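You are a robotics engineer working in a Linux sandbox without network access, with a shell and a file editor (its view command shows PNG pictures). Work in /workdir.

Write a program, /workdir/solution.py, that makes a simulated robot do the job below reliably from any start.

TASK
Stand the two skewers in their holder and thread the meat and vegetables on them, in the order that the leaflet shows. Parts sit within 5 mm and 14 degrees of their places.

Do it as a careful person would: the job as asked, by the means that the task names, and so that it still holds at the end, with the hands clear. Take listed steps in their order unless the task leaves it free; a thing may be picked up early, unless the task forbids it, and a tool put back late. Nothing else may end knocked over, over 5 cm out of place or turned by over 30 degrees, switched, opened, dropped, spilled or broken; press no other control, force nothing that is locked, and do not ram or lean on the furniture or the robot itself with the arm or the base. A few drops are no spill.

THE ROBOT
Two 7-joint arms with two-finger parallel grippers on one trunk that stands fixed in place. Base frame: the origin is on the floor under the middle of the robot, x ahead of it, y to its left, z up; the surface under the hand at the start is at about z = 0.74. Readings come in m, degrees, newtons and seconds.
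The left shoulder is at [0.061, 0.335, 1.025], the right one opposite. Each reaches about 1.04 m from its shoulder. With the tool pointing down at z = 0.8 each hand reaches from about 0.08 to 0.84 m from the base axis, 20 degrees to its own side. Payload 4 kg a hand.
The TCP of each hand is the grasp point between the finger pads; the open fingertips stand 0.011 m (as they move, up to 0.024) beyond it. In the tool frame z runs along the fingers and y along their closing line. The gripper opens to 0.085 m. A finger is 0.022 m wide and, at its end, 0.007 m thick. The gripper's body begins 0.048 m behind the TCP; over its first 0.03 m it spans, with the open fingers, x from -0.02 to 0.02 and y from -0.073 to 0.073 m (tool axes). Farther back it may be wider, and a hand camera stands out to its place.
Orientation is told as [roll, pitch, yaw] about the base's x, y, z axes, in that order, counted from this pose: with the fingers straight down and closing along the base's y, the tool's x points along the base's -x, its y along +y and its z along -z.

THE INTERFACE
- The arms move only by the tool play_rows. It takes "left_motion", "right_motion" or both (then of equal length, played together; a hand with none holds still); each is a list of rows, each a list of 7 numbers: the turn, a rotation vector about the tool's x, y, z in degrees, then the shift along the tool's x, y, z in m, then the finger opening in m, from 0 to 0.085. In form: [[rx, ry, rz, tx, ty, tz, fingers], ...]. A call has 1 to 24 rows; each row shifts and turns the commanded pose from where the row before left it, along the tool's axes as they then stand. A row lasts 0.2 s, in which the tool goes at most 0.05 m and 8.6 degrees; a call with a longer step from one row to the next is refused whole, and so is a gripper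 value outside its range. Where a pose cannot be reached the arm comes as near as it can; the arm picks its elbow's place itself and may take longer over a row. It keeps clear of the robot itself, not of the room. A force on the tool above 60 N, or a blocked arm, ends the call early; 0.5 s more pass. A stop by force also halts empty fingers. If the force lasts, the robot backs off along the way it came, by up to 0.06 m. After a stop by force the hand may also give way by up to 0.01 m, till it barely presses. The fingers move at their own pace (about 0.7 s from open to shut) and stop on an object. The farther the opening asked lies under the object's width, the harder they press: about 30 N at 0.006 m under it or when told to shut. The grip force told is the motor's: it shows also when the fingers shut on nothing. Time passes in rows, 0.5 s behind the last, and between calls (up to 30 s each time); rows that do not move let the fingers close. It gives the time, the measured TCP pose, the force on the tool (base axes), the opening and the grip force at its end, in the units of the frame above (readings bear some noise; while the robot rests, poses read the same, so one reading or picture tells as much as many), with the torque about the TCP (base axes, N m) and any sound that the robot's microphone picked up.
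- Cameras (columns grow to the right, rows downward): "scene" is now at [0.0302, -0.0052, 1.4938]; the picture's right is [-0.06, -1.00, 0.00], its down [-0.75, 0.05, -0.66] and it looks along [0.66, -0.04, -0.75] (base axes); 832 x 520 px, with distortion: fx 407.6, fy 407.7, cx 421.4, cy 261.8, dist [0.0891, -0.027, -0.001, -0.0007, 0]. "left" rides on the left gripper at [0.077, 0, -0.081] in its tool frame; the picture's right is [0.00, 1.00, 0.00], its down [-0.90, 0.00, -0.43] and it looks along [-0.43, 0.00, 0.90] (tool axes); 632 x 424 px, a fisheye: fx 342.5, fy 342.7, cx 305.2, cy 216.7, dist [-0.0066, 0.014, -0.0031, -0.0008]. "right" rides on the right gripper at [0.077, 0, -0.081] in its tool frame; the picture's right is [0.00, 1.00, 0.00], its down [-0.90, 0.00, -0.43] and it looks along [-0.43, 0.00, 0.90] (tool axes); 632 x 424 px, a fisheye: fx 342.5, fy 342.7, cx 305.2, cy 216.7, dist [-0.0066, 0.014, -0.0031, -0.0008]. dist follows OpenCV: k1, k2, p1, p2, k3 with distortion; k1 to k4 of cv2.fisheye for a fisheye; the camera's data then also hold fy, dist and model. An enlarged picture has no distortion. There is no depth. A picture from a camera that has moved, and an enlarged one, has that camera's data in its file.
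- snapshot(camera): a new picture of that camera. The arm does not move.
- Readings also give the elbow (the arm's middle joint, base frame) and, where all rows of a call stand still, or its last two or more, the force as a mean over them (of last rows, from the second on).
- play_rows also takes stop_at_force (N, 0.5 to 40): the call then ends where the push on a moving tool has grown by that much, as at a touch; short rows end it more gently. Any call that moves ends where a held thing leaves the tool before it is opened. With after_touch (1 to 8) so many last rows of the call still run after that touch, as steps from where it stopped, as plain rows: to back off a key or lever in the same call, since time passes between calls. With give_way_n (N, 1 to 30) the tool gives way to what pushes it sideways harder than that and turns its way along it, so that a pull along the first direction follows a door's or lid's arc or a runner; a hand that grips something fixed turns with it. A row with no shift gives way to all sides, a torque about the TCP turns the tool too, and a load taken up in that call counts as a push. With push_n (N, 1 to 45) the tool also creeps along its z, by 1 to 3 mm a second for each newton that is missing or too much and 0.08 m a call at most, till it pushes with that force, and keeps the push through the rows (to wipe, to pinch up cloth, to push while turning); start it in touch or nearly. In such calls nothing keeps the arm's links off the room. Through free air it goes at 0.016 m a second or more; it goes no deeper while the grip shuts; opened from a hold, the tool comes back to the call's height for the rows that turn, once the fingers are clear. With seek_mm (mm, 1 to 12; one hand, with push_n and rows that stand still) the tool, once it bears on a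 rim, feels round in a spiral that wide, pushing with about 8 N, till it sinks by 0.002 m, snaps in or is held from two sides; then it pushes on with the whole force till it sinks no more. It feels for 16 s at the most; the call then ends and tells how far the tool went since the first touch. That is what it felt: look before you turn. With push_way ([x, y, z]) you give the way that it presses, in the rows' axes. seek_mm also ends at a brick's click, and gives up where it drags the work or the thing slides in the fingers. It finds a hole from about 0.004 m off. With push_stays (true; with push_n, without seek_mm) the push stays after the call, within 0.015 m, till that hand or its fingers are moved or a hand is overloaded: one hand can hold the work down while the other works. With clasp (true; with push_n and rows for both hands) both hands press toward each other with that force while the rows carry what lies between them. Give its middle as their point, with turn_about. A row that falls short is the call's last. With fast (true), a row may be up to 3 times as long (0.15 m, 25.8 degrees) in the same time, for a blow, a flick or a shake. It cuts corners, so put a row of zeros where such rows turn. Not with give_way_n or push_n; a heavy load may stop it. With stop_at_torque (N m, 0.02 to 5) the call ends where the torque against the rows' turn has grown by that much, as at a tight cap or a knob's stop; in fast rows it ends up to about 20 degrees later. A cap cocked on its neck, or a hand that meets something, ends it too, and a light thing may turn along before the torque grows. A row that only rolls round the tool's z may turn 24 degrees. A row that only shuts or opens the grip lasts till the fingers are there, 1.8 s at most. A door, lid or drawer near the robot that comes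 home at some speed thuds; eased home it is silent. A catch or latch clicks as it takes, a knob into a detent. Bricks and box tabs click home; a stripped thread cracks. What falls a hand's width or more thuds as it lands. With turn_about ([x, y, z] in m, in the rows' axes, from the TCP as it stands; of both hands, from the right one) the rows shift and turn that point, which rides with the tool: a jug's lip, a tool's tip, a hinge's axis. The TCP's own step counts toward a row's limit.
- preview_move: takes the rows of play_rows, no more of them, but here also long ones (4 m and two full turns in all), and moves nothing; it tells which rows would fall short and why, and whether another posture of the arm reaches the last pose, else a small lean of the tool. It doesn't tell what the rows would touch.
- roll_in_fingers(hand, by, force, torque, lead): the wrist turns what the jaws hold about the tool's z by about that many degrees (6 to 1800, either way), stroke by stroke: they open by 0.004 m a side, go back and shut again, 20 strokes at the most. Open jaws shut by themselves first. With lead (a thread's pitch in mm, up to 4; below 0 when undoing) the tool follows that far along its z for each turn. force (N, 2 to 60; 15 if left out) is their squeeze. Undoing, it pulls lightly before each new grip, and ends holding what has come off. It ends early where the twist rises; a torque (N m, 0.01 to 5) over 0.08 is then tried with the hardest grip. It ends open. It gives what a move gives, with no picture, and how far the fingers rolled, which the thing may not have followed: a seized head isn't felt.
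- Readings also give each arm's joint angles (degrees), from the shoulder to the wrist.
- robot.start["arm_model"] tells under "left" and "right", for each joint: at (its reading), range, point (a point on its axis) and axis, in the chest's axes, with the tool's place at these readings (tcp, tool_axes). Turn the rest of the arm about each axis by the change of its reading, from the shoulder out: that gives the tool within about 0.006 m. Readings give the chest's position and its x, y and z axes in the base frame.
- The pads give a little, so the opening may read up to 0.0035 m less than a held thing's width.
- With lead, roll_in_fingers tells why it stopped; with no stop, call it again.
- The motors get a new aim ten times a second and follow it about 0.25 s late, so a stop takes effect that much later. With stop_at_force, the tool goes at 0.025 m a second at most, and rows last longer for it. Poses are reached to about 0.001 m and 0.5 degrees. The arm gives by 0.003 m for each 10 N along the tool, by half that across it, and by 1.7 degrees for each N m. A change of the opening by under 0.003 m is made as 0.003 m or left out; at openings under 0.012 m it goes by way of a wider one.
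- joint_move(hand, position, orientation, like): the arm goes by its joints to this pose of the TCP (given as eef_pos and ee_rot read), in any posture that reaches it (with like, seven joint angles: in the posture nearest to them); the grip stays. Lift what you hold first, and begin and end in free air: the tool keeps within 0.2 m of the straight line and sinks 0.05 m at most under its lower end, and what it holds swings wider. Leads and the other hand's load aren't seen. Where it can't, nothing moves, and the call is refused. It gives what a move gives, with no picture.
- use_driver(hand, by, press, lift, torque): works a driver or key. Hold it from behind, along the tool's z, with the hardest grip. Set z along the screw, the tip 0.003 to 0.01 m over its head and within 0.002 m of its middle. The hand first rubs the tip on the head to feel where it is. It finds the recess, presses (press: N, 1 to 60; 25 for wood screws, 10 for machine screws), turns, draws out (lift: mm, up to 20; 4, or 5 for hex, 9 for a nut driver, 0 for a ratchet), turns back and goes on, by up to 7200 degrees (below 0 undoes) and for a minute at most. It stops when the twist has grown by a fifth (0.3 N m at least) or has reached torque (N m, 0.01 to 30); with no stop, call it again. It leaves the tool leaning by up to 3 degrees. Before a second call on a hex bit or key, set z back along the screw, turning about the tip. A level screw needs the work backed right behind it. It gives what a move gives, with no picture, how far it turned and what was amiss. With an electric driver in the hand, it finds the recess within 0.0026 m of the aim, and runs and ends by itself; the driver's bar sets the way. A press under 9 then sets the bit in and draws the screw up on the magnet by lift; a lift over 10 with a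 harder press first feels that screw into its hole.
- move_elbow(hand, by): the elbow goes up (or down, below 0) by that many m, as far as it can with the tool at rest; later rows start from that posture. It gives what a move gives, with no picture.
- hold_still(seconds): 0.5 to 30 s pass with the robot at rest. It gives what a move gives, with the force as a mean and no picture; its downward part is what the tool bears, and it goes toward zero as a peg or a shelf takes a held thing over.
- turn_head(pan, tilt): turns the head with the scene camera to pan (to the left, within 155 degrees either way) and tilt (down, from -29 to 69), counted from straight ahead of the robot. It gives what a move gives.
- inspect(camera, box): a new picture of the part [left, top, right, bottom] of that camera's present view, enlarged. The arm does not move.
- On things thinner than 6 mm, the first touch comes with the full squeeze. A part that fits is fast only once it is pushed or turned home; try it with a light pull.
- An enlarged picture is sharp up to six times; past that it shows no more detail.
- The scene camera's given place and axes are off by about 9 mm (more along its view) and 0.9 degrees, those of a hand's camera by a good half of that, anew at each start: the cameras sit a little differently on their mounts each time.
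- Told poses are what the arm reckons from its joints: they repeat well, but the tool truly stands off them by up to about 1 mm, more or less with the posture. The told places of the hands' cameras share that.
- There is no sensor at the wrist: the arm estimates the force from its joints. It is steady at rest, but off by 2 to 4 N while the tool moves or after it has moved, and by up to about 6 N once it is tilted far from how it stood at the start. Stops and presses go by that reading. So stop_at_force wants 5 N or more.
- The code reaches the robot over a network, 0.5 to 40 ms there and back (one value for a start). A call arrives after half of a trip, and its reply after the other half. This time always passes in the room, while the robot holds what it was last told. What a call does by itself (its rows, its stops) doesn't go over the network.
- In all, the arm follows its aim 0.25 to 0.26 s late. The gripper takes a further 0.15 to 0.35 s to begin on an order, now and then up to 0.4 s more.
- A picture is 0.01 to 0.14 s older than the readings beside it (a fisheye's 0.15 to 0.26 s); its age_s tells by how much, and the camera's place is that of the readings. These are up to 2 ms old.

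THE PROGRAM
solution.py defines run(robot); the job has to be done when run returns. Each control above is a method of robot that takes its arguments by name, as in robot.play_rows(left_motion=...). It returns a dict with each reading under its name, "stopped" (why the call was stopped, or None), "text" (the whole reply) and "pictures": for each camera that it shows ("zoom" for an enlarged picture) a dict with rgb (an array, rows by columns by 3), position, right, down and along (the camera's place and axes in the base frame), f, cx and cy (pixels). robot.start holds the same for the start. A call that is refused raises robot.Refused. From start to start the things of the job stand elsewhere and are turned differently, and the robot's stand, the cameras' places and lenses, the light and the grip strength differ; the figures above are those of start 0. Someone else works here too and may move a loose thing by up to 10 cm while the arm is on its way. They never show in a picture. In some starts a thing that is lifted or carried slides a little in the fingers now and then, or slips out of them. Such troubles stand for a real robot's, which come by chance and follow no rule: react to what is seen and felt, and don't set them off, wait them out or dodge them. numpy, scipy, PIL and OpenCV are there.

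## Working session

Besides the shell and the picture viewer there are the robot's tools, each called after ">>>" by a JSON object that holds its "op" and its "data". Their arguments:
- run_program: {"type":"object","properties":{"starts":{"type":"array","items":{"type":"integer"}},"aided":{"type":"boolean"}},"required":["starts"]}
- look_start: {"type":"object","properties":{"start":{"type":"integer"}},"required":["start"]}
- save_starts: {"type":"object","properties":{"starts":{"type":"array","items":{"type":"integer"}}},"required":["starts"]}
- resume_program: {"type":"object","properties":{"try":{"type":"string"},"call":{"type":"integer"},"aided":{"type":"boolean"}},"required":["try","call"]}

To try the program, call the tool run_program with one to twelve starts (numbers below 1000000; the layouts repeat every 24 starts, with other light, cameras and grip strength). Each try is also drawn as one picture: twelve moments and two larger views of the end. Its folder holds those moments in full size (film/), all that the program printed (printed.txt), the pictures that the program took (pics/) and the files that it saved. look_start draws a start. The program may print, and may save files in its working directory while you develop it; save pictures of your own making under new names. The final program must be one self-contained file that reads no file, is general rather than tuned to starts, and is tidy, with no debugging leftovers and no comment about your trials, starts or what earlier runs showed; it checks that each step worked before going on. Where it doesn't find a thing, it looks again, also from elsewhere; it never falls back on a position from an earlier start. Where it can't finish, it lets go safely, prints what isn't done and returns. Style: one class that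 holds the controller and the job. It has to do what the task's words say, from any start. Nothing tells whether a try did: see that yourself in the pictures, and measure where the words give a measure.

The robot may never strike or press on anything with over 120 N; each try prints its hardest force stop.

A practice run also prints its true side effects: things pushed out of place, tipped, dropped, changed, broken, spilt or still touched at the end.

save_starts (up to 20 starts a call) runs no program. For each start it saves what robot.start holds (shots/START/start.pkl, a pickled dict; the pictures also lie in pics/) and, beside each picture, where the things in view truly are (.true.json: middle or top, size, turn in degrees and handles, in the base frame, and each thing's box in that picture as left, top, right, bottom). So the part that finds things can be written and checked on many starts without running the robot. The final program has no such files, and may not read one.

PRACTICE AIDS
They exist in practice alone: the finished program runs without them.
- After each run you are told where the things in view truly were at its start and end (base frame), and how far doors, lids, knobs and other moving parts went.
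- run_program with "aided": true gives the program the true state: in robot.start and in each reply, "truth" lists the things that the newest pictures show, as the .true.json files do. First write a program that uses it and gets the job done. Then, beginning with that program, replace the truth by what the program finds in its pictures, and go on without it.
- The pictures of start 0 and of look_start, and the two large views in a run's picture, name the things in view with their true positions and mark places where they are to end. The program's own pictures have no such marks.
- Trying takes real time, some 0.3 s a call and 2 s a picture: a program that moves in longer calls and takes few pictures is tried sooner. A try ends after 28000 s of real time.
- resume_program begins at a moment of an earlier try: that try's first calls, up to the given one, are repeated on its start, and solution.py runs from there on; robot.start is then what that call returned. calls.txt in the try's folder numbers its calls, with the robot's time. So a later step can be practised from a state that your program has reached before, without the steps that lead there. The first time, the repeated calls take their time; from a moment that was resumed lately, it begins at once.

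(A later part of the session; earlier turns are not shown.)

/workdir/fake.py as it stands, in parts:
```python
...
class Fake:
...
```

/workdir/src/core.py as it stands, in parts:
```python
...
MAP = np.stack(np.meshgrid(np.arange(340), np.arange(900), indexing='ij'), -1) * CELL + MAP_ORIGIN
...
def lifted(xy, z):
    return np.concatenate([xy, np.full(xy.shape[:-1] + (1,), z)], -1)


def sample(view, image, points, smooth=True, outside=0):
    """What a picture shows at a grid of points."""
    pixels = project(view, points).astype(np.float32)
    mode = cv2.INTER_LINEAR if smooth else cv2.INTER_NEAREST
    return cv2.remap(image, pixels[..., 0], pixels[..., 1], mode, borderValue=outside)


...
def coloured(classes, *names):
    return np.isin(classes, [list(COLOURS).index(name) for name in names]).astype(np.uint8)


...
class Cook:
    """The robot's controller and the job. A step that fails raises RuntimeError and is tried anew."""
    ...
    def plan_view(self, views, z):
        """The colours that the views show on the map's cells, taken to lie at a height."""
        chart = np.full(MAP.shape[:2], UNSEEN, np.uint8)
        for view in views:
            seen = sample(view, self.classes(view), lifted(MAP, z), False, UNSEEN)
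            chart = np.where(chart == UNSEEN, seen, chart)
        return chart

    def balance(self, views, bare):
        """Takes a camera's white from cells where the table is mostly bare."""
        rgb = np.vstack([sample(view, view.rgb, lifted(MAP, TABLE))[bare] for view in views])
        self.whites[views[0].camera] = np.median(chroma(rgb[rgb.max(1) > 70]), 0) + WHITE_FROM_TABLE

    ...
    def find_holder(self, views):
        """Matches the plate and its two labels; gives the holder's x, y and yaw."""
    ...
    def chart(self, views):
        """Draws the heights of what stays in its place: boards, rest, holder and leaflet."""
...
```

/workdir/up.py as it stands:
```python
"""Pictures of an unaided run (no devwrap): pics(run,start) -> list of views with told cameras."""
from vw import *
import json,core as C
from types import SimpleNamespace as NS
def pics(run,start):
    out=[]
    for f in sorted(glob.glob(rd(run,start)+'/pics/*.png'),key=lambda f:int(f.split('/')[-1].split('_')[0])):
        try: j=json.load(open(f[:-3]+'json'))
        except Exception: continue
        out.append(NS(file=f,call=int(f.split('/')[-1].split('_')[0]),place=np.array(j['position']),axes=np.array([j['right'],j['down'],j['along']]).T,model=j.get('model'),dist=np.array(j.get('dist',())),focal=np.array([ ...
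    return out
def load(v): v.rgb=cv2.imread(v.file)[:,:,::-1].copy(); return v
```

View /workdir/v/a.png

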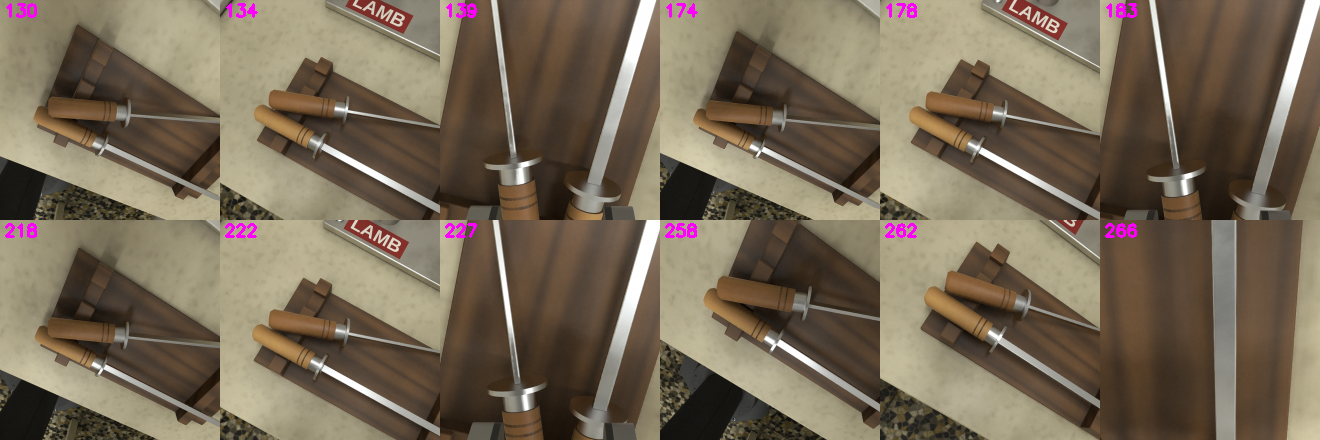

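>>> {"op": "run_program", "data": {"starts": [106,107,108,109,111,112,137,115,116,118,119,124]}}

```text
start 106: the program ran to its end; ended at 1224 s after 788 calls; force stops 0; side effects: none; picture: runs/043_start106/film.png
truly, at the start (base frame, m): beech-handled skewer middle [0.556, -0.103, 0.759], turned 180.0 degrees; beech-handled skewer middle [0.604, -0.103, 0.759], turned -180.0 degrees; lamb cube middle [0.755, -0.16, 0.76], turned 108.0 degrees; onion chunk middle [0.651, -0.397, 0.761], turned -147.0 degrees; lamb cube middle [0.578, 0.348, 0.754], turned -63.0 degrees; pepper chunk middle [0.589, -0.494, 0.762], turned -165.0 degrees; lamb cube middle [0.674, 0.315, 0.766], turned 151.0 degrees; chicken cube middle [0.523, 0.13, 0.757], turned 179.0 degrees; pepper chunk middle [0.671, -0.146, 0.753], turned -27.0 degrees; chicken cube middle [0.768, 0.016, 0.757], turned -24.0 degrees; small tomato middle [0.684, -0.226, 0.755], turned -56.0 degrees; chicken cube middle [0.733, -0.092, 0.76], turned 107.0 degrees; blue prep board middle [0.664, -0.417, 0.746], turned -83.0 degrees; white prep board middle [0.655, 0.217, 0.746], turned -82.0 degrees
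truly, at the end (base frame, m): beech-handled skewer middle [0.72, -0.16, 0.853], turned -90.0 degrees; beech-handled skewer middle [0.72, -0.04, 0.853], turned -90.0 degrees; lamb cube middle [0.72, -0.041, 0.822], turned 90.0 degrees; onion chunk middle [0.72, -0.04, 0.845], turned -91.0 degrees; lamb cube middle [0.72, -0.04, 0.916], turned 87.0 degrees; pepper chunk middle [0.72, -0.039, 0.892], turned 86.0 degrees; lamb cube middle [0.72, -0.04, 0.868], turned 88.0 degrees; chicken cube middle [0.72, -0.16, 0.924], turned 87.0 degrees; pepper chunk middle [0.72, -0.16, 0.845], turned -91.0 degrees; chicken cube middle [0.72, -0.16, 0.821], turned -91.0 degrees; small tomato middle [0.72, -0.16, 0.896], turned -91.0 degrees; chicken cube middle [0.72, -0.16, 0.868], turned 89.0 degrees; white prep board middle [0.655, 0.217, 0.746], turned -82.0 degrees; blue prep board middle [0.664, -0.417, 0.746], turned -83.0 degrees
what the right hand carried slipped out
what the right hand carried slipped out
what the right hand carried slipped out
Both skewers stand and are threaded.

start 107: the program ran to its end; ended at 1080 s after 710 calls; force stops 0; side effects: none; picture: runs/043_start107/film.png
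truly, at the start (base frame, m): beech-handled skewer middle [0.556, -0.103, 0.759], turned 180.0 degrees; beech-handled skewer middle [0.604, -0.103, 0.759], turned -180.0 degrees; lamb cube middle [0.559, 0.137, 0.766], turned 79.0 degrees; onion chunk middle [0.645, -0.338, 0.761], turned -94.0 degrees; lamb cube middle [0.502, 0.121, 0.759], turned -143.0 degrees; pepper chunk middle [0.53, -0.378, 0.75], turned 147.0 degrees; lamb cube middle [0.705, 0.285, 0.766], turned 70.0 degrees; chicken cube middle [0.783, -0.049, 0.754], turned -107.0 degrees; pepper chunk middle [0.777, -0.171, 0.75], turned 146.0 degrees; chicken cube middle [0.779, 0.281, 0.765], turned 175.0 degrees; small tomato middle [0.67, -0.491, 0.766], turned -170.0 degrees; chicken cube middle [0.62, 0.194, 0.765], turned -48.0 degrees; white prep board middle [0.661, 0.226, 0.746], turned -102.0 degrees; blue prep board middle [0.688, -0.373, 0.746], turned -91.0 degrees
truly, at the end (base frame, m): beech-handled skewer middle [0.72, -0.16, 0.853], turned -90.0 degrees; beech-handled skewer middle [0.72, -0.04, 0.853], turned -93.0 degrees; lamb cube middle [0.72, -0.041, 0.822], turned 87.0 degrees; onion chunk middle [0.72, -0.041, 0.845], turned -92.0 degrees; lamb cube middle [0.72, -0.04, 0.868], turned -95.0 degrees; pepper chunk middle [0.719, -0.04, 0.892], turned 86.0 degrees; lamb cube middle [0.72, -0.041, 0.916], turned 90.0 degrees; chicken cube middle [0.72, -0.16, 0.821], turned -92.0 degrees; pepper chunk middle [0.72, -0.16, 0.845], turned 88.0 degrees; chicken cube middle [0.72, -0.16, 0.924], turned 89.0 degrees; small tomato middle [0.72, -0.16, 0.896], turned -92.0 degrees; chicken cube middle [0.72, -0.16, 0.868], turned -89.0 degrees; white prep board middle [0.661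, 0.226, 0.746], turned -102.0 degrees; blue prep board middle [0.688, -0.373, 0.746], turned -91.0 degrees
Both skewers stand and are threaded.

start 108: the program ran to its end; ended at 1086 s after 699 calls; force stops 0; side effects: none; picture: runs/043_start108/film.png
truly, at the start (base frame, m): beech-handled skewer middle [0.556, -0.103, 0.759], turned 180.0 degrees; beech-handled skewer middle [0.604, -0.103, 0.759], turned -180.0 degrees; lamb cube middle [0.701, -0.07, 0.76], turned 120.0 degrees; onion chunk middle [0.647, -0.372, 0.761], turned -51.0 degrees; lamb cube middle [0.646, 0.287, 0.766], turned 173.0 degrees; pepper chunk middle [0.585, -0.373, 0.762], turned 39.0 degrees; lamb cube middle [0.766, 0.336, 0.766], turned -48.0 degrees; chicken cube middle [0.749, 0.142, 0.765], turned 69.0 degrees; pepper chunk middle [0.648, -0.483, 0.762], turned 108.0 degrees; chicken cube middle [0.507, 0.06, 0.754], turned 4.0 degrees; small tomato middle [0.672, -0.228, 0.755], turned -47.0 degrees; chicken cube middle [0.78, 0.271, 0.765], turned -75.0 degrees; white prep board middle [0.658, 0.232, 0.746], turned -87.0 degrees
truly, at the end (base frame, m): beech-handled skewer middle [0.72, -0.16, 0.853], turned -90.0 degrees; beech-handled skewer middle [0.72, -0.04, 0.853], turned -90.0 degrees; lamb cube middle [0.72, -0.041, 0.822], turned 89.0 degrees; onion chunk middle [0.72, -0.041, 0.845], turned 86.0 degrees; lamb cube middle [0.72, -0.041, 0.868], turned 88.0 degrees; pepper chunk middle [0.72, -0.16, 0.845], turned -91.0 degrees; lamb cube middle [0.72, -0.041, 0.916], turned -92.0 degrees; chicken cube middle [0.72, -0.16, 0.868], turned 88.0 degrees; pepper chunk middle [0.72, -0.041, 0.892], turned -90.0 degrees; chicken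 cube middle [0.72, -0.16, 0.821], turned 88.0 degrees; small tomato middle [0.72, -0.16, 0.896], turned -91.0 degrees; chicken cube middle [0.72, -0.159, 0.924], turned -92.0 degrees; white prep board middle [0.658, 0.232, 0.746], turned -87.0 degrees; blue prep board middle [0.678, -0.377, 0.746], turned -97.0 degrees
Both skewers stand and are threaded.

start 109: the program ran to its end; ended at 1147 s after 735 calls; force stops 0; side effects: none; picture: runs/043_start109/film.png
truly, at the start (base frame, m): beech-handled skewer middle [0.556, -0.103, 0.759], turned 180.0 degrees; beech-handled skewer middle [0.604, -0.103, 0.759], turned -180.0 degrees; lamb cube middle [0.788, 0.05, 0.758], turned -152.0 degrees; onion chunk middle [0.519, -0.288, 0.749], turned 168.0 degrees; lamb cube middle [0.764, 0.121, 0.766], turned -11.0 degrees; pepper chunk middle [0.758, -0.482, 0.762], turned 139.0 degrees; lamb cube middle [0.694, 0.089, 0.766], turned 46.0 degrees; chicken cube middle [0.53, 0.213, 0.754], turned -148.0 degrees; pepper chunk middle [0.611, -0.257, 0.752], turned 28.0 degrees; chicken cube middle [0.732, -0.128, 0.76], turned 116.0 degrees; small tomato middle [0.753, -0.397, 0.766], turned -51.0 degrees; chicken cube middle [0.843, 0.259, 0.754], turned 139.0 degrees; blue prep board middle [0.672, -0.391, 0.746], turned -87.0 degrees; white prep board middle [0.685, 0.19, 0.746], turned -90.0 degrees
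truly, at the end (base frame, m): beech-handled skewer middle [0.72, -0.16, 0.853], turned -89.0 degrees; beech-handled skewer middle [0.72, -0.04, 0.853], turned -89.0 degrees; lamb cube middle [0.72, -0.041, 0.822], turned -90.0 degrees; onion chunk middle [0.72, -0.04, 0.845], turned -91.0 degrees; lamb cube middle [0.72, -0.04, 0.916], turned -91.0 degrees; pepper chunk middle [0.72, -0.04, 0.892], turned 88.0 degrees; lamb cube middle [0.72, -0.04, 0.868], turned -93.0 degrees; chicken cube middle [0.72, -0.161, 0.868], turned -91.0 degrees; pepper chunk middle [0.72, -0.16, 0.845], turned -91.0 degrees; chicken cube middle [0.72, -0.16, 0.821], turned -90.0 degrees; small tomato middle [0.72, -0.159, 0.896], turned -91.0 degrees; chicken cube middle [0.719, -0.16, 0.924], turned 88.0 degrees; blue prep board middle [0.672, -0.391, 0.746], turned -87.0 degrees; white prep board middle [0.685, 0.19, 0.746], turned -90.0 degrees
what the left hand carried slipped out
what the left hand carried slipped out
Both skewers stand and are threaded.

start 111: the program ran to its end; ended at 669 s after 495 calls; force stops 0; side effects: none; picture: runs/043_start111/film.png
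truly, at the start (base frame, m): beech-handled skewer middle [0.556, -0.053, 0.759], turned 180.0 degrees; beech-handled skewer middle [0.604, -0.053, 0.759], turned -180.0 degrees; lamb cube middle [0.639, 0.177, 0.766], turned 35.0 degrees; onion chunk middle [0.739, -0.03, 0.755], turned -111.0 degrees; lamb cube middle [0.687, 0.273, 0.766], turned 88.0 degrees; pepper chunk middle [0.501, -0.219, 0.75], turned -97.0 degrees; lamb cube middle [0.693, 0.405, 0.754], turned 69.0 degrees; chicken cube middle [0.574, 0.096, 0.754], turned -91.0 degrees; pepper chunk middle [0.787, -0.385, 0.762], turned 84.0 degrees; chicken cube middle [0.753, 0.302, 0.765], turned 160.0 degrees; small tomato middle [0.599, -0.426, 0.766], turned 21.0 degrees; chicken cube middle [0.719, 0.045, 0.76], turned -124.0 degrees; white prep board middle [0.649, 0.227, 0.746], turned -97.0 degrees
truly, at the end (base frame, m): beech-handled skewer middle [0.556, -0.053, 0.759], turned 180.0 degrees; beech-handled skewer middle [0.604, -0.053, 0.759], turned -180.0 degrees; lamb cube middle [0.639, 0.177, 0.766], turned 35.0 degrees; onion chunk middle [0.739, -0.03, 0.755], turned -111.0 degrees; lamb cube middle [0.687, 0.273, 0.766], turned 88.0 degrees; pepper chunk middle [0.501, -0.219, 0.75], turned -97.0 degrees; lamb cube middle [0.693, 0.405, 0.754], turned 69.0 degrees; chicken cube middle [0.574, 0.096, 0.754], turned -91.0 degrees; pepper chunk middle [0.787, -0.385, 0.762], turned 84.0 degrees; chicken cube middle [0.753, 0.302, 0.765], turned 160.0 degrees; small tomato middle [0.599, -0.426, 0.766], turned 21.0 degrees; chicken cube middle [0.719, 0.045, 0.76], turned -124.0 degrees; blue prep board middle [0.701, -0.364, 0.746], turned -88.0 degrees; white prep board middle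 [0.649, 0.227, 0.746], turned -97.0 degrees
too few views to calibrate the cameras
too few views to calibrate the cameras
too few views to calibrate the cameras
too few views to calibrate the cameras
too few views to calibrate the cameras
too few views to calibrate the cameras
too few views to calibrate the cameras
too few views to calibrate the cameras
too few views to calibrate the cameras
too few views to calibrate the cameras
too few views to calibrate the cameras
too few views to calibrate the cameras
too few views to calibrate the cameras
too few views to calibrate the cameras
too few views to calibrate the cameras
too few views to calibrate the cameras
Not done: the holder was not found, so nothing is done

start 112: the program ran to its end; ended at 993 s after 649 calls; force stops 0; side effects: none; picture: runs/043_start112/film.png
truly, at the start (base frame, m): beech-handled skewer middle [0.556, -0.103, 0.759], turned 180.0 degrees; beech-handled skewer middle [0.604, -0.103, 0.759], turned -180.0 degrees; lamb cube middle [0.837, 0.246, 0.754], turned -49.0 degrees; onion chunk middle [0.816, -0.105, 0.749], turned 170.0 degrees; lamb cube middle [0.653, 0.147, 0.766], turned 159.0 degrees; pepper chunk middle [0.759, -0.458, 0.762], turned -92.0 degrees; lamb cube middle [0.51, 0.089, 0.754], turned 28.0 degrees; chicken cube middle [0.588, 0.078, 0.754], turned -65.0 degrees; pepper chunk middle [0.672, -0.303, 0.762], turned -106.0 degrees; chicken cube middle [0.566, 0.298, 0.765], turned 173.0 degrees; small tomato middle [0.674, -0.516, 0.766], turned -109.0 degrees; chicken cube middle [0.742, 0.148, 0.765], turned 116.0 degrees; white prep board middle [0.649, 0.223, 0.746], turned -88.0 degrees
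truly, at the end (base frame, m): beech-handled skewer middle [0.72, -0.16, 0.853], turned -90.0 degrees; beech-handled skewer middle [0.72, -0.04, 0.853], turned -90.0 degrees; lamb cube middle [0.72, -0.04, 0.916], turned -93.0 degrees; onion chunk middle [0.72, -0.04, 0.845], turned 89.0 degrees; lamb cube middle [0.72, -0.041, 0.822], turned 90.0 degrees; pepper chunk middle [0.72, -0.041, 0.892], turned -90.0 degrees; lamb cube middle [0.72, -0.039, 0.868], turned -95.0 degrees; chicken cube middle [0.72, -0.159, 0.821], turned 88.0 degrees; pepper chunk middle [0.72, -0.16, 0.845], turned -92.0 degrees; chicken cube middle [0.72, -0.159, 0.924], turned 89.0 degrees; small tomato middle [0.72, -0.159, 0.896], turned -91.0 degrees; chicken cube middle [0.72, -0.159, 0.868], turned 87.0 degrees; white prep board middle [0.649, 0.223, 0.746], turned -88.0 degrees; blue prep board middle [0.672, -0.414, 0.746], turned -102.0 degrees
Both skewers stand and are threaded.

start 137: the program ran to its end; ended at 1138 s after 732 calls; force stops 0; side effects: none; picture: runs/043_start137/film.png
truly, at the start (base frame, m): beech-handled skewer middle [0.556, -0.203, 0.759], turned 180.0 degrees; beech-handled skewer middle [0.604, -0.203, 0.759], turned -180.0 degrees; lamb cube middle [0.65, 0.229, 0.754], turned -132.0 degrees; onion chunk middle [0.675, -0.544, 0.761], turned -77.0 degrees; lamb cube middle [0.734, 0.237, 0.754], turned -112.0 degrees; pepper chunk middle [0.78, -0.492, 0.762], turned -139.0 degrees; lamb cube middle [0.634, -0.055, 0.757], turned -138.0 degrees; chicken cube middle [0.676, -0.059, 0.755], turned 10.0 degrees; pepper chunk middle [0.772, -0.39, 0.75], turned -163.0 degrees; chicken cube middle [0.744, -0.184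, 0.76], turned 24.0 degrees; small tomato middle [0.59, -0.585, 0.766], turned 136.0 degrees; chicken cube middle [0.501, 0.1, 0.753], turned 3.0 degrees; blue prep board middle [0.678, -0.51, 0.746], turned -106.0 degrees; white prep board middle [0.685, 0.09, 0.746], turned -90.0 degrees
truly, at the end (base frame, m): beech-handled skewer middle [0.72, -0.26, 0.853], turned -90.0 degrees; beech-handled skewer middle [0.72, -0.14, 0.853], turned -90.0 degrees; lamb cube middle [0.72, -0.14, 0.868], turned 86.0 degrees; onion chunk middle [0.72, -0.14, 0.845], turned -93.0 degrees; lamb cube middle [0.72, -0.14, 0.916], turned -94.0 degrees; pepper chunk middle [0.72, -0.14, 0.892], turned -91.0 degrees; lamb cube middle [0.72, -0.141, 0.822], turned 91.0 degrees; chicken cube middle [0.72, -0.26, 0.868], turned 90.0 degrees; pepper chunk middle [0.72, -0.26, 0.845], turned -91.0 degrees; chicken cube middle [0.72, -0.26, 0.821], turned 90.0 degrees; small tomato middle [0.72, -0.26, 0.896], turned -91.0 degrees; chicken cube middle [0.72, -0.26, 0.924], turned 90.0 degrees; blue prep board middle [0.678, -0.51, 0.746], turned -106.0 degrees; white prep board middle [0.685, 0.09, 0.746], turned -90.0 degrees
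Both skewers stand and are threaded.

start 115: the program ran to its end; ended at 1245 s after 793 calls; force stops 0; side effects: none; picture: runs/043_start115/film.png
truly, at the start (base frame, m): beech-handled skewer middle [0.556, -0.103, 0.759], turned 180.0 degrees; beech-handled skewer middle [0.604, -0.103, 0.759], turned -180.0 degrees; lamb cube middle [0.796, -0.162, 0.754], turned 152.0 degrees; onion chunk middle [0.783, -0.333, 0.761], turned -39.0 degrees; lamb cube middle [0.554, 0.304, 0.766], turned -119.0 degrees; pepper chunk middle [0.714, -0.19, 0.756], turned 89.0 degrees; lamb cube middle [0.69, -0.031, 0.76], turned 111.0 degrees; chicken cube middle [0.698, 0.101, 0.759], turned 53.0 degrees; pepper chunk middle [0.567, -0.55, 0.762], turned -92.0 degrees; chicken cube middle [0.652, 0.038, 0.754], turned 120.0 degrees; small tomato middle [0.67, -0.242, 0.755], turned 4.0 degrees; chicken cube middle [0.732, -0.1, 0.76], turned -139.0 degrees; white prep board middle [0.644, 0.229, 0.746], turned -82.0 degrees; blue prep board middle [0.673, -0.438, 0.746], turned -91.0 degrees
truly, at the end (base frame, m): beech-handled skewer middle [0.72, -0.16, 0.853], turned -90.0 degrees; beech-handled skewer middle [0.72, -0.04, 0.853], turned -90.0 degrees; lamb cube middle [0.72, -0.04, 0.822], turned 89.0 degrees; onion chunk middle [0.72, -0.04, 0.845], turned 89.0 degrees; lamb cube middle [0.72, -0.041, 0.916], turned -94.0 degrees; pepper chunk middle [0.72, -0.159, 0.845], turned -91.0 degrees; lamb cube middle [0.72, -0.041, 0.868], turned 87.0 degrees; chicken cube middle [0.72, -0.159, 0.924], turned 89.0 degrees; pepper chunk middle [0.719, -0.041, 0.892], turned -89.0 degrees; chicken cube middle [0.719, -0.16, 0.868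], turned 88.0 degrees; small tomato middle [0.72, -0.159, 0.896], turned -90.0 degrees; chicken cube middle [0.719, -0.16, 0.821], turned 88.0 degrees; blue prep board middle [0.673, -0.438, 0.746], turned -91.0 degrees; white prep board middle [0.644, 0.229, 0.746], turned -82.0 degrees
what the right hand carried slipped out
what the right hand carried slipped out
what the right hand carried slipped out
Both skewers stand and are threaded.

start 116: the program ran to its end; ended at 1484 s after 909 calls; force stops 0; side effects: none; picture: runs/043_start116/film.png
truly, at the start (base frame, m): beech-handled skewer middle [0.556, -0.103, 0.759], turned 180.0 degrees; beech-handled skewer middle [0.604, -0.103, 0.759], turned -180.0 degrees; lamb cube middle [0.764, 0.045, 0.754], turned -112.0 degrees; onion chunk middle [0.692, -0.312, 0.761], turned 100.0 degrees; lamb cube middle [0.533, 0.184, 0.754], turned -103.0 degrees; pepper chunk middle [0.563, -0.473, 0.762], turned 52.0 degrees; lamb cube middle [0.509, -0.004, 0.754], turned 104.0 degrees; chicken cube middle [0.655, 0.286, 0.765], turned -130.0 degrees; pepper chunk middle [0.508, -0.374, 0.755], turned -131.0 degrees; chicken cube middle [0.741, -0.099, 0.76], turned -2.0 degrees; small tomato middle [0.829, -0.341, 0.754], turned 167.0 degrees; chicken cube middle [0.686, 0.129, 0.765], turned 158.0 degrees; white prep board middle [0.697, 0.209, 0.746], turned -91.0 degrees; blue prep board middle [0.657, -0.43, 0.746], turned -80.0 degrees
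truly, at the end (base frame, m): beech-handled skewer middle [0.72, -0.16, 0.853], turned -90.0 degrees; beech-handled skewer middle [0.72, -0.04, 0.853], turned -90.0 degrees; lamb cube middle [0.72, -0.04, 0.822], turned -90.0 degrees; onion chunk middle [0.72, -0.04, 0.845], turned -91.0 degrees; lamb cube middle [0.72, -0.04, 0.868], turned -94.0 degrees; pepper chunk middle [0.72, -0.041, 0.892], turned 90.0 degrees; lamb cube middle [0.72, -0.04, 0.916], turned 88.0 degrees; chicken cube middle [0.72, -0.16, 0.924], turned 92.0 degrees; pepper chunk middle [0.72, -0.16, 0.845], turned -91.0 degrees; chicken cube middle [0.72, -0.16, 0.821], turned -89.0 degrees; small tomato middle [0.72, -0.16, 0.896], turned -91.0 degrees; chicken cube middle [0.72, -0.16, 0.868], turned 88.0 degrees; blue prep board middle [0.657, -0.43, 0.746], turned -80.0 degrees; white prep board middle [0.697, 0.209, 0.746], turned -91.0 degrees
the handle does not go into the socket
what the right hand carried slipped out
the pepper is not where it was
the tomato has slid in the fingers
what the right hand carried slipped out
Both skewers stand and are threaded.

start 118: the program ran to its end; ended at 1219 s after 778 calls; force stops 0; side effects: none; picture: runs/043_start118/film.png
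truly, at the start (base frame, m): beech-handled skewer middle [0.556, -0.103, 0.759], turned 180.0 degrees; beech-handled skewer middle [0.604, -0.103, 0.759], turned -180.0 degrees; lamb cube middle [0.698, -0.062, 0.76], turned 97.0 degrees; onion chunk middle [0.669, 0.002, 0.752], turned -178.0 degrees; lamb cube middle [0.604, 0.262, 0.766], turned -18.0 degrees; pepper chunk middle [0.502, -0.425, 0.75], turned 43.0 degrees; lamb cube middle [0.689, -0.12, 0.76], turned 56.0 degrees; chicken cube middle [0.752, 0.273, 0.765], turned 176.0 degrees; pepper chunk middle [0.743, -0.236, 0.75], turned 178.0 degrees; chicken cube middle [0.786, 0.008, 0.754], turned 140.0 degrees; small tomato middle [0.78, -0.087, 0.755], turned -56.0 degrees; chicken cube middle [0.681, 0.348, 0.754], turned 179.0 degrees; blue prep board middle [0.647, -0.37, 0.746], turned -91.0 degrees; white prep board middle [0.685, 0.19, 0.746], turned -90.0 degrees
truly, at the end (base frame, m): beech-handled skewer middle [0.72, -0.16, 0.853], turned -90.0 degrees; beech-handled skewer middle [0.72, -0.04, 0.853], turned -90.0 degrees; lamb cube middle [0.72, -0.04, 0.822], turned 90.0 degrees; onion chunk middle [0.72, -0.04, 0.845], turned -91.0 degrees; lamb cube middle [0.72, -0.04, 0.868], turned -92.0 degrees; pepper chunk middle [0.72, -0.04, 0.892], turned -91.0 degrees; lamb cube middle [0.72, -0.041, 0.916], turned 87.0 degrees; chicken cube middle [0.72, -0.16, 0.868], turned 88.0 degrees; pepper chunk middle [0.72, -0.16, 0.845], turned 89.0 degrees; chicken cube middle [0.72, -0.16, 0.821], turned -91.0 degrees; small tomato middle [0.721, -0.16, 0.896], turned 89.0 degrees; chicken cube middle [0.72, -0.16, 0.924], turned 88.0 degrees; white prep board middle [0.685, 0.19,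 0.746], turned -90.0 degrees; blue prep board middle [0.647, -0.37, 0.746], turned -91.0 degrees
Both skewers stand and are threaded.

start 119: the program ran to its end; ended at 1356 s after 847 calls; force stops 0; side effects: none; picture: runs/043_start119/film.png
truly, at the start (base frame, m): beech-handled skewer middle [0.556, -0.103, 0.759], turned 180.0 degrees; beech-handled skewer middle [0.604, -0.103, 0.759], turned -180.0 degrees; lamb cube middle [0.806, -0.043, 0.754], turned 114.0 degrees; onion chunk middle [0.532, -0.465, 0.761], turned 114.0 degrees; lamb cube middle [0.649, 0.034, 0.755], turned 172.0 degrees; pepper chunk middle [0.695, -0.493, 0.762], turned -50.0 degrees; lamb cube middle [0.498, 0.18, 0.754], turned -121.0 degrees; chicken cube middle [0.582, 0.298, 0.765], turned -112.0 degrees; pepper chunk middle [0.73, -0.091, 0.756], turned -116.0 degrees; chicken cube middle [0.781, 0.273, 0.765], turned -6.0 degrees; small tomato middle [0.786, -0.241, 0.755], turned 1.0 degrees; chicken cube middle [0.571, 0.114, 0.765], turned 163.0 degrees; white prep board middle [0.648, 0.186, 0.746], turned -96.0 degrees; blue prep board middle [0.651, -0.416, 0.746], turned -96.0 degrees
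truly, at the end (base frame, m): beech-handled skewer middle [0.72, -0.16, 0.853], turned -90.0 degrees; beech-handled skewer middle [0.72, -0.04, 0.853], turned -90.0 degrees; lamb cube middle [0.72, -0.04, 0.822], turned 88.0 degrees; onion chunk middle [0.72, -0.04, 0.845], turned 85.0 degrees; lamb cube middle [0.72, -0.04, 0.868], turned 92.0 degrees; pepper chunk middle [0.72, -0.04, 0.892], turned 88.0 degrees; lamb cube middle [0.72, -0.04, 0.916], turned -92.0 degrees; chicken cube middle [0.72, -0.16, 0.924], turned 86.0 degrees; pepper chunk middle [0.719, -0.159, 0.845], turned 89.0 degrees; chicken cube middle [0.719, -0.16, 0.868], turned -89.0 degrees; small tomato middle [0.72, -0.159, 0.896], turned 89.0 degrees; chicken cube middle [0.719, -0.159, 0.821], turned -91.0 degrees; blue prep board middle [0.651, -0.416, 0.746], turned -96.0 degrees; white prep board middle [0.648, 0.186, 0.746], turned -96.0 degrees
the chicken has moved
Both skewers stand and are threaded.

start 124: the program ran to its end; ended at 1252 s after 766 calls; force stops 0; side effects: none; picture: runs/043_start124/film.png
truly, at the start (base frame, m): beech-handled skewer middle [0.556, -0.103, 0.759], turned 180.0 degrees; beech-handled skewer middle [0.604, -0.103, 0.759], turned -180.0 degrees; lamb cube middle [0.669, -0.13, 0.757], turned -49.0 degrees; onion chunk middle [0.636, -0.51, 0.754], turned 106.0 degrees; lamb cube middle [0.628, 0.256, 0.766], turned 10.0 degrees; pepper chunk middle [0.744, -0.137, 0.756], turned -159.0 degrees; lamb cube middle [0.807, -0.132, 0.754], turned 76.0 degrees; chicken cube middle [0.667, 0.337, 0.765], turned 1.0 degrees; pepper chunk middle [0.701, -0.333, 0.762], turned 52.0 degrees; chicken cube middle [0.746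, 0.083, 0.755], turned 11.0 degrees; small tomato middle [0.733, -0.407, 0.766], turned -123.0 degrees; chicken cube middle [0.7, 0.213, 0.765], turned 47.0 degrees; white prep board middle [0.66, 0.219, 0.746], turned -81.0 degrees; blue prep board middle [0.667, -0.378, 0.746], turned -104.0 degrees
truly, at the end (base frame, m): beech-handled skewer middle [0.72, -0.16, 0.853], turned -90.0 degrees; beech-handled skewer middle [0.72, -0.04, 0.853], turned -90.0 degrees; lamb cube middle [0.72, -0.04, 0.868], turned -92.0 degrees; onion chunk middle [0.72, -0.04, 0.845], turned 86.0 degrees; lamb cube middle [0.721, -0.041, 0.916], turned -92.0 degrees; pepper chunk middle [0.719, -0.16, 0.845], turned 88.0 degrees; lamb cube middle [0.72, -0.041, 0.822], turned -92.0 degrees; chicken cube middle [0.72, -0.16, 0.924], turned -89.0 degrees; pepper chunk middle [0.72, -0.041, 0.892], turned -94.0 degrees; chicken cube middle [0.719, -0.16, 0.821], turned -91.0 degrees; small tomato middle [0.72, -0.16, 0.896], turned -95.0 degrees; chicken cube middle [0.72, -0.16, 0.868], turned 89.0 degrees; white prep board middle [0.66, 0.219, 0.746], turned -81.0 degrees; blue prep board middle [0.667, -0.378, 0.746], turned -104.0 degrees
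Both skewers stand and are threaded.
```

```bash
cd /workdir && cat > t111.py <<'E'
from t90 import *
P=pics(43,111); print(' '.join('%d%s'%(v.call,v.file.split('_')[-1][0]) for v in P[:26]))
f=Fake(111); c=C.Cook(f)
S=[v for v in P if v.place[2]>1.3]
for v in S: v.camera='scene'
v=load(S[1]); c.balance([v],(C.MAP[...,0]>.5)&(np.abs(C.MAP[...,1])<.6)); c.holder=c.find_holder([v]); print(v.file,c.holder,c.whites)
sc=[load(x) for x in S[3:5]]; print([x.file[-12:] for x in sc])
c.balance(sc,(C.MAP[...,0]>.5)&(np.abs(C.MAP[...,1]-c.holder[1])<.6)); print(c.whites); tb=c.chart(sc)
L=c.ground>.785; print('leaflet',C.MAP[L].min(0),C.MAP[L].max(0))
flat=np.max([C.sample(v,v.rgb,C.lifted(C.MAP,C.TABLE)) for v in sc],0)
cl=C.coloured(c.plan_view(sc,C.TABLE),'plain')*255; im=np.clip((c.ground-.738)*6000,0,255).astype(np.uint8)
cv2.imwrite('v/a.png',np.vstack([flat[::-1,::-1][:290],np.dstack([cl//2,im,im])[::-1,::-1][:290]])[:,:,::-1])
E
python3 t111.py
```

```text
0s 0l 0r 10s 13s 17z 18z 22l 28r 31r 33r 36r 38r 40r 46s 49s 50z 51z 57l 63r 66r 68r 71r 73r 75r 81s
/workdir/runs/043_start111/pics/010_scene.png [ 0.716 -0.04   0.   ] {'scene': array([ 0.025, -0.089])}
['017_zoom.png', '018_zoom.png']
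{'scene': array([ 0.026, -0.098])}
leaflet [ 0.86  -0.326] [1.038 0.134]
```

View /workdir/v/a.png

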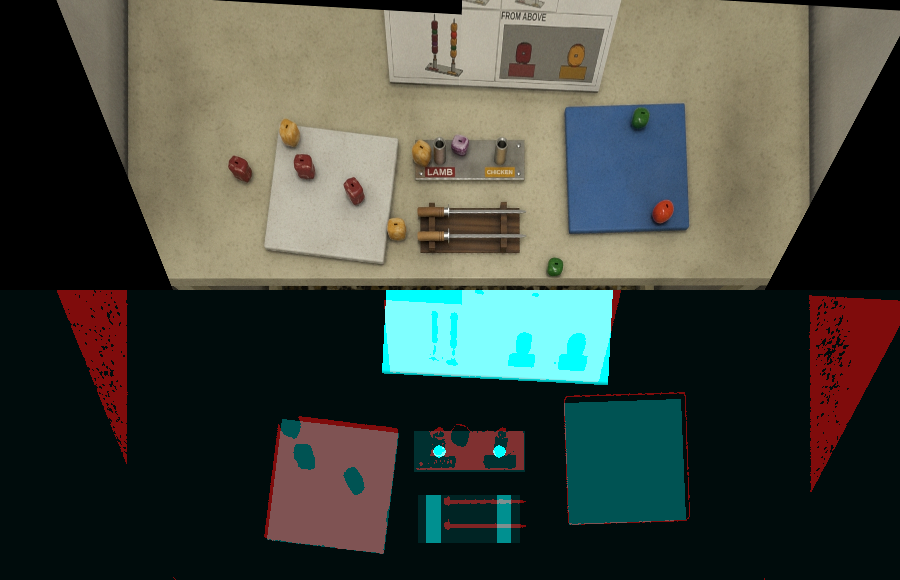

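```bash
cd /workdir && grep -n "def \|^class " src/core.py | head -150 && cat t111.py
```

```text
79:def unit(vector):
83:def spin(axis, degrees):
87:def bearing(vector):
91:def angle(a, b):
95:def near_turn(degrees, centre):
100:def axes(pose):
105:def make_pose(position, tool_axes, near_yaw):
110:def shifted(pose, shift):
114:def subdivide(way, length, degrees):
123:def fingertip(width):
128:def lattice(low, high, spacing):
133:def gripper(opening, closed=None):
149:def extent(kind, directions):
155:def girth(along):
160:def crossing(origins, directions):
166:def project(view, points):
186:def ray(view, pixel):
191:def sighted(sights):
197:def at_height(origin, direction, z):
201:def lifted(xy, z):
205:def sample(view, image, points, smooth=True, outside=0):
212:def chroma(rgb):
217:def classify(rgb, white):
228:def coloured(classes, *names):
232:def disc(radius):
237:def opened(mask, radius):
241:def closed(mask, radius):
245:def blobs(mask):
251:def filled(shape, outline):
255:def cells(xy):
260:def places(column_row):
264:def lookup(chart, points):
269:def footprint(points, radius=0):
276:def clearance(heights, pose, body):
282:def tangents(view, outline, count, within=None):
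295:def gaps(planes, point):
300:def stripe(view, start, end, widths, span):
320:class Cook:
323:    def __init__(self, robot):
356:    def joints(self, hand):
359:    def pose(self, hand):
364:    def easy_yaw(hand, position):
368:    def kinematics(self, hand, joints):
383:    def top_elbow(hand, wrist):
390:    def off_walls(self, point, margin):
393:    def comfortable(self, hand, pose):
401:    def rehearse(self, hand, joints, way, raising=False):
444:    def ways(start, goal, detours):
446:        def at(pose, z):
464:    def route(self, hand, goal, body, then=(), after=None, detours=4):
471:        def free(pose):
485:    def move(self, hand, way, touch=None, step=.045):
509:    def play(self, hand, rows, **options):
512:    def settle(self, hand, goal):
520:    def body(self, hand, opening=None):
524:    def follow(self, hand, steps):
547:    def travel(self, hand, goal, then=(), detours=40):
555:    def go(self, hand, goal, opening=None, then=()):
565:    def withdraw(self, hand):
569:        def merit(goal):
576:    def raise_elbow(self, hand):
584:    def parking(self, hand):
589:    def park(self, hand):
591:        def twisted(joints):
605:    def untwist(self, hand):
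620:    def fingers(self, hand, opening):
624:    def holding(self, hand):
629:    def turn_head(self, pan):
633:    def carrier(self, camera):
642:    def lens(self, camera, picture):
652:    def mount(self, view):
656:    def snapshot(self, camera):
661:    def zoom(self, camera, points, margin):
673:    def classes(self, view):
678:    def share(self, view, points, *colours):
682:    def plan_view(self, views, z):
690:    def balance(self, views, bare):
695:    def calibrate(self, views):
723:        def misses(changes):
744:    def on_holder(self, points):
748:    def holder_area(self, low, high):
751:    def find_holder(self, views):
770:    def find_socket(self, views, guess):
789:    def table_views(self):
796:    def prepare(self):
839:    def chart(self, views):
870:    def chart_leaflet(self, paper):
872:        def front(yaw):
885:    def find_pieces(self, views, table):
891:        def seen_at(points):
918:    def find_skewers(self, views, table):
944:    def survey(self, wanted):
946:        def look(views):
969:    def stack_top(self, hand):
972:    def heights(self, without=None, piece_radius=.022):
976:        def draw(points, radius, top):
995:    def viewpoints(self, hand, point, offsets):
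1013:    def silhouette(self, view, colours, points, radius, darkest=0):
1028:    def sight(self, view, kind, centre, radius, dim=.66):
1049:    def fit_piece(kind, sights, centre, guesses, stiffness=0):
1056:        def misses(change, guess):
1071:    def examine(self, piece):
1091:    def locate(self, piece, sights):
1110:    def set_pose(self, piece, centre, turned):
1124:    def approach(pose):
1129:    def hover(self, pose):
1132:    def grasp(self, hand, piece, angles, heights, aside=0.):
1151:    def dip(self, hand, pose, body, after=None, taken=None):
1158:    def threading_grasp(self, hand, piece, heights):
1166:    def can_thread(self, piece, grasp, after=None):
1173:    def moving_grasps(self, hand, piece, heights):
1198:    def in_the_way(self):
1205:    def front(self, hand):
1209:    def stagings(self, hand, piece, ready):
1226:    def put_poses(self, grasp, piece, staged, heights):
1241:    def carried(self, piece, pose):
1245:    def plan_move(self, piece, taker, ready):
1268:    def pinch(self, hand, piece):
1281:    def take(self, piece, grasp):
1301:    def put(self, hand, pose):
1310:    def relocate(self, piece, taker):
1313:        def distance(other, place):
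1343:    def fit_handle(sights, middle, way, freedom):
1346:        def changed(change):
1350:        def misses(change, sides, butts):
1376:    def skewer_hands(skewer):
1380:    def examine_skewer(self, skewer):
1400:    def locate_skewer(self, skewer, sights):
1417:    def hanging(self, socket, yaw, point, way, height):
1423:    def inserting(self, hand, socket, point, way, by_edges=True):
1428:    def skewer_pose(self, hand, skewer, along, flip, tilt, depth):
1437:    def skewer_grasp(self, hand, skewer, hold, heights):
1452:    def plan_standing(self, skewer, holds):
1468:    def plan_laying(self, skewer):
1485:    def take_skewer(self, skewer, grasp):
1505:    def stand(self, skewer):
1521:    def set_in_socket(self, grasp):
1536:    def stands(self, socket):
1546:    def square(self, hand):
1563:    def skewer_in_hand(self, hand, point, way):
1577:    def insert(self, hand, seated):
1589:    def back_off(self, hand, opening):
1597:    def threading_pose(self, hand, position):
1601:    def find_blade(self, hand):
1621:    def slot_in_hand(self, hand, kind, expected):
1634:    def thread(self, piece, grasp):
1643:        def with_bottom_at(z):
1671:    def seated(self, hand, kind):
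1682:    def taker(self, piece):
1687:    def advance_skewer(self):
from t90 import *
P=pics(43,111); print(' '.join('%d%s'%(v.call,v.file.split('_')[-1][0]) for v in P[:26]))
f=Fake(111); c=C.Cook(f)
S=[v for v in P if v.place[2]>1.3]
for v in S: v.camera='scene'
v=load(S[1]); c.balance([v],(C.MAP[...,0]>.5)&(np.abs(C.MAP[...,1])<.6)); c.holder=c.find_holder([v]); print(v.file,c.holder,c.whites)
sc=[load(x) for x in S[3:5]]; print([x.file[-12:] for x in sc])
c.balance(sc,(C.MAP[...,0]>.5)&(np.abs(C.MAP[...,1]-c.holder[1])<.6)); print(c.whites); tb=c.chart(sc)
L=c.ground>.785; print('leaflet',C.MAP[L].min(0),C.MAP[L].max(0))
flat=np.max([C.sample(v,v.rgb,C.lifted(C.MAP,C.TABLE)) for v in sc],0)
cl=C.coloured(c.plan_view(sc,C.TABLE),'plain')*255; im=np.clip((c.ground-.738)*6000,0,255).astype(np.uint8)
cv2.imwrite('v/a.png',np.vstack([flat[::-1,::-1][:290],np.dstack([cl//2,im,im])[::-1,::-1][:290]])[:,:,::-1])
```

```bash
cd /workdir && ls runs/043_start111; head -c 3000 runs/043_start111/printed.txt; head -60 runs/043_start111/calls.txt
```

```text
calls.txt
film
film.png
pics
printed.txt
solution.py
too few views to calibrate the cameras
too few views to calibrate the cameras
too few views to calibrate the cameras
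too few views to calibrate the cameras
too few views to calibrate the cameras
too few views to calibrate the cameras
too few views to calibrate the cameras
too few views to calibrate the cameras
too few views to calibrate the cameras
too few views to calibrate the cameras
too few views to calibrate the cameras
too few views to calibrate the cameras
too few views to calibrate the cameras
too few views to calibrate the cameras
too few views to calibrate the cameras
too few views to calibrate the cameras
Not done: the holder was not found, so nothing is done
1 1.4 s move_elbow
2 6.7 s play_rows
3 8.0 s play_rows
4 9.1 s play_rows
5 10.3 s move_elbow
6 15.7 s play_rows
7 17.0 s play_rows
8 17.0 s snapshot
9 18.6 s turn_head
10 19.6 s hold_still
11 19.7 s snapshot
12 21.0 s play_rows
13 22.1 s move_elbow
14 23.9 s play_rows
15 23.9 s inspect
16 23.9 s inspect
17 27.3 s play_rows
18 29.2 s play_rows
19 29.2 s snapshot
20 30.9 s play_rows
21 32.2 s play_rows
22 35.3 s play_rows
23 38.0 s play_rows
24 38.0 s snapshot
25 40.4 s play_rows
26 40.4 s snapshot
27 43.1 s play_rows
28 43.1 s snapshot
29 45.7 s play_rows
30 45.7 s snapshot
31 48.2 s play_rows
32 48.2 s snapshot
33 50.4 s play_rows
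34 50.4 s snapshot
35 55.8 s play_rows
36 56.7 s play_rows
37 57.8 s turn_head
38 58.8 s hold_still
39 58.8 s snapshot
40 60.5 s turn_head
41 61.5 s hold_still
42 61.6 s snapshot
43 61.6 s inspect
44 61.6 s inspect
45 64.7 s play_rows
46 66.0 s play_rows
47 67.3 s play_rows
48 68.8 s play_rows
49 68.9 s snapshot
50 70.6 s play_rows
51 71.9 s play_rows
52 75.0 s play_rows
53 77.8 s play_rows
54 77.8 s snapshot
55 80.1 s play_rows
56 80.1 s snapshot
57 82.9 s play_rows
58 82.9 s snapshot
59 85.4 s play_rows
60 85.4 s snapshot
```

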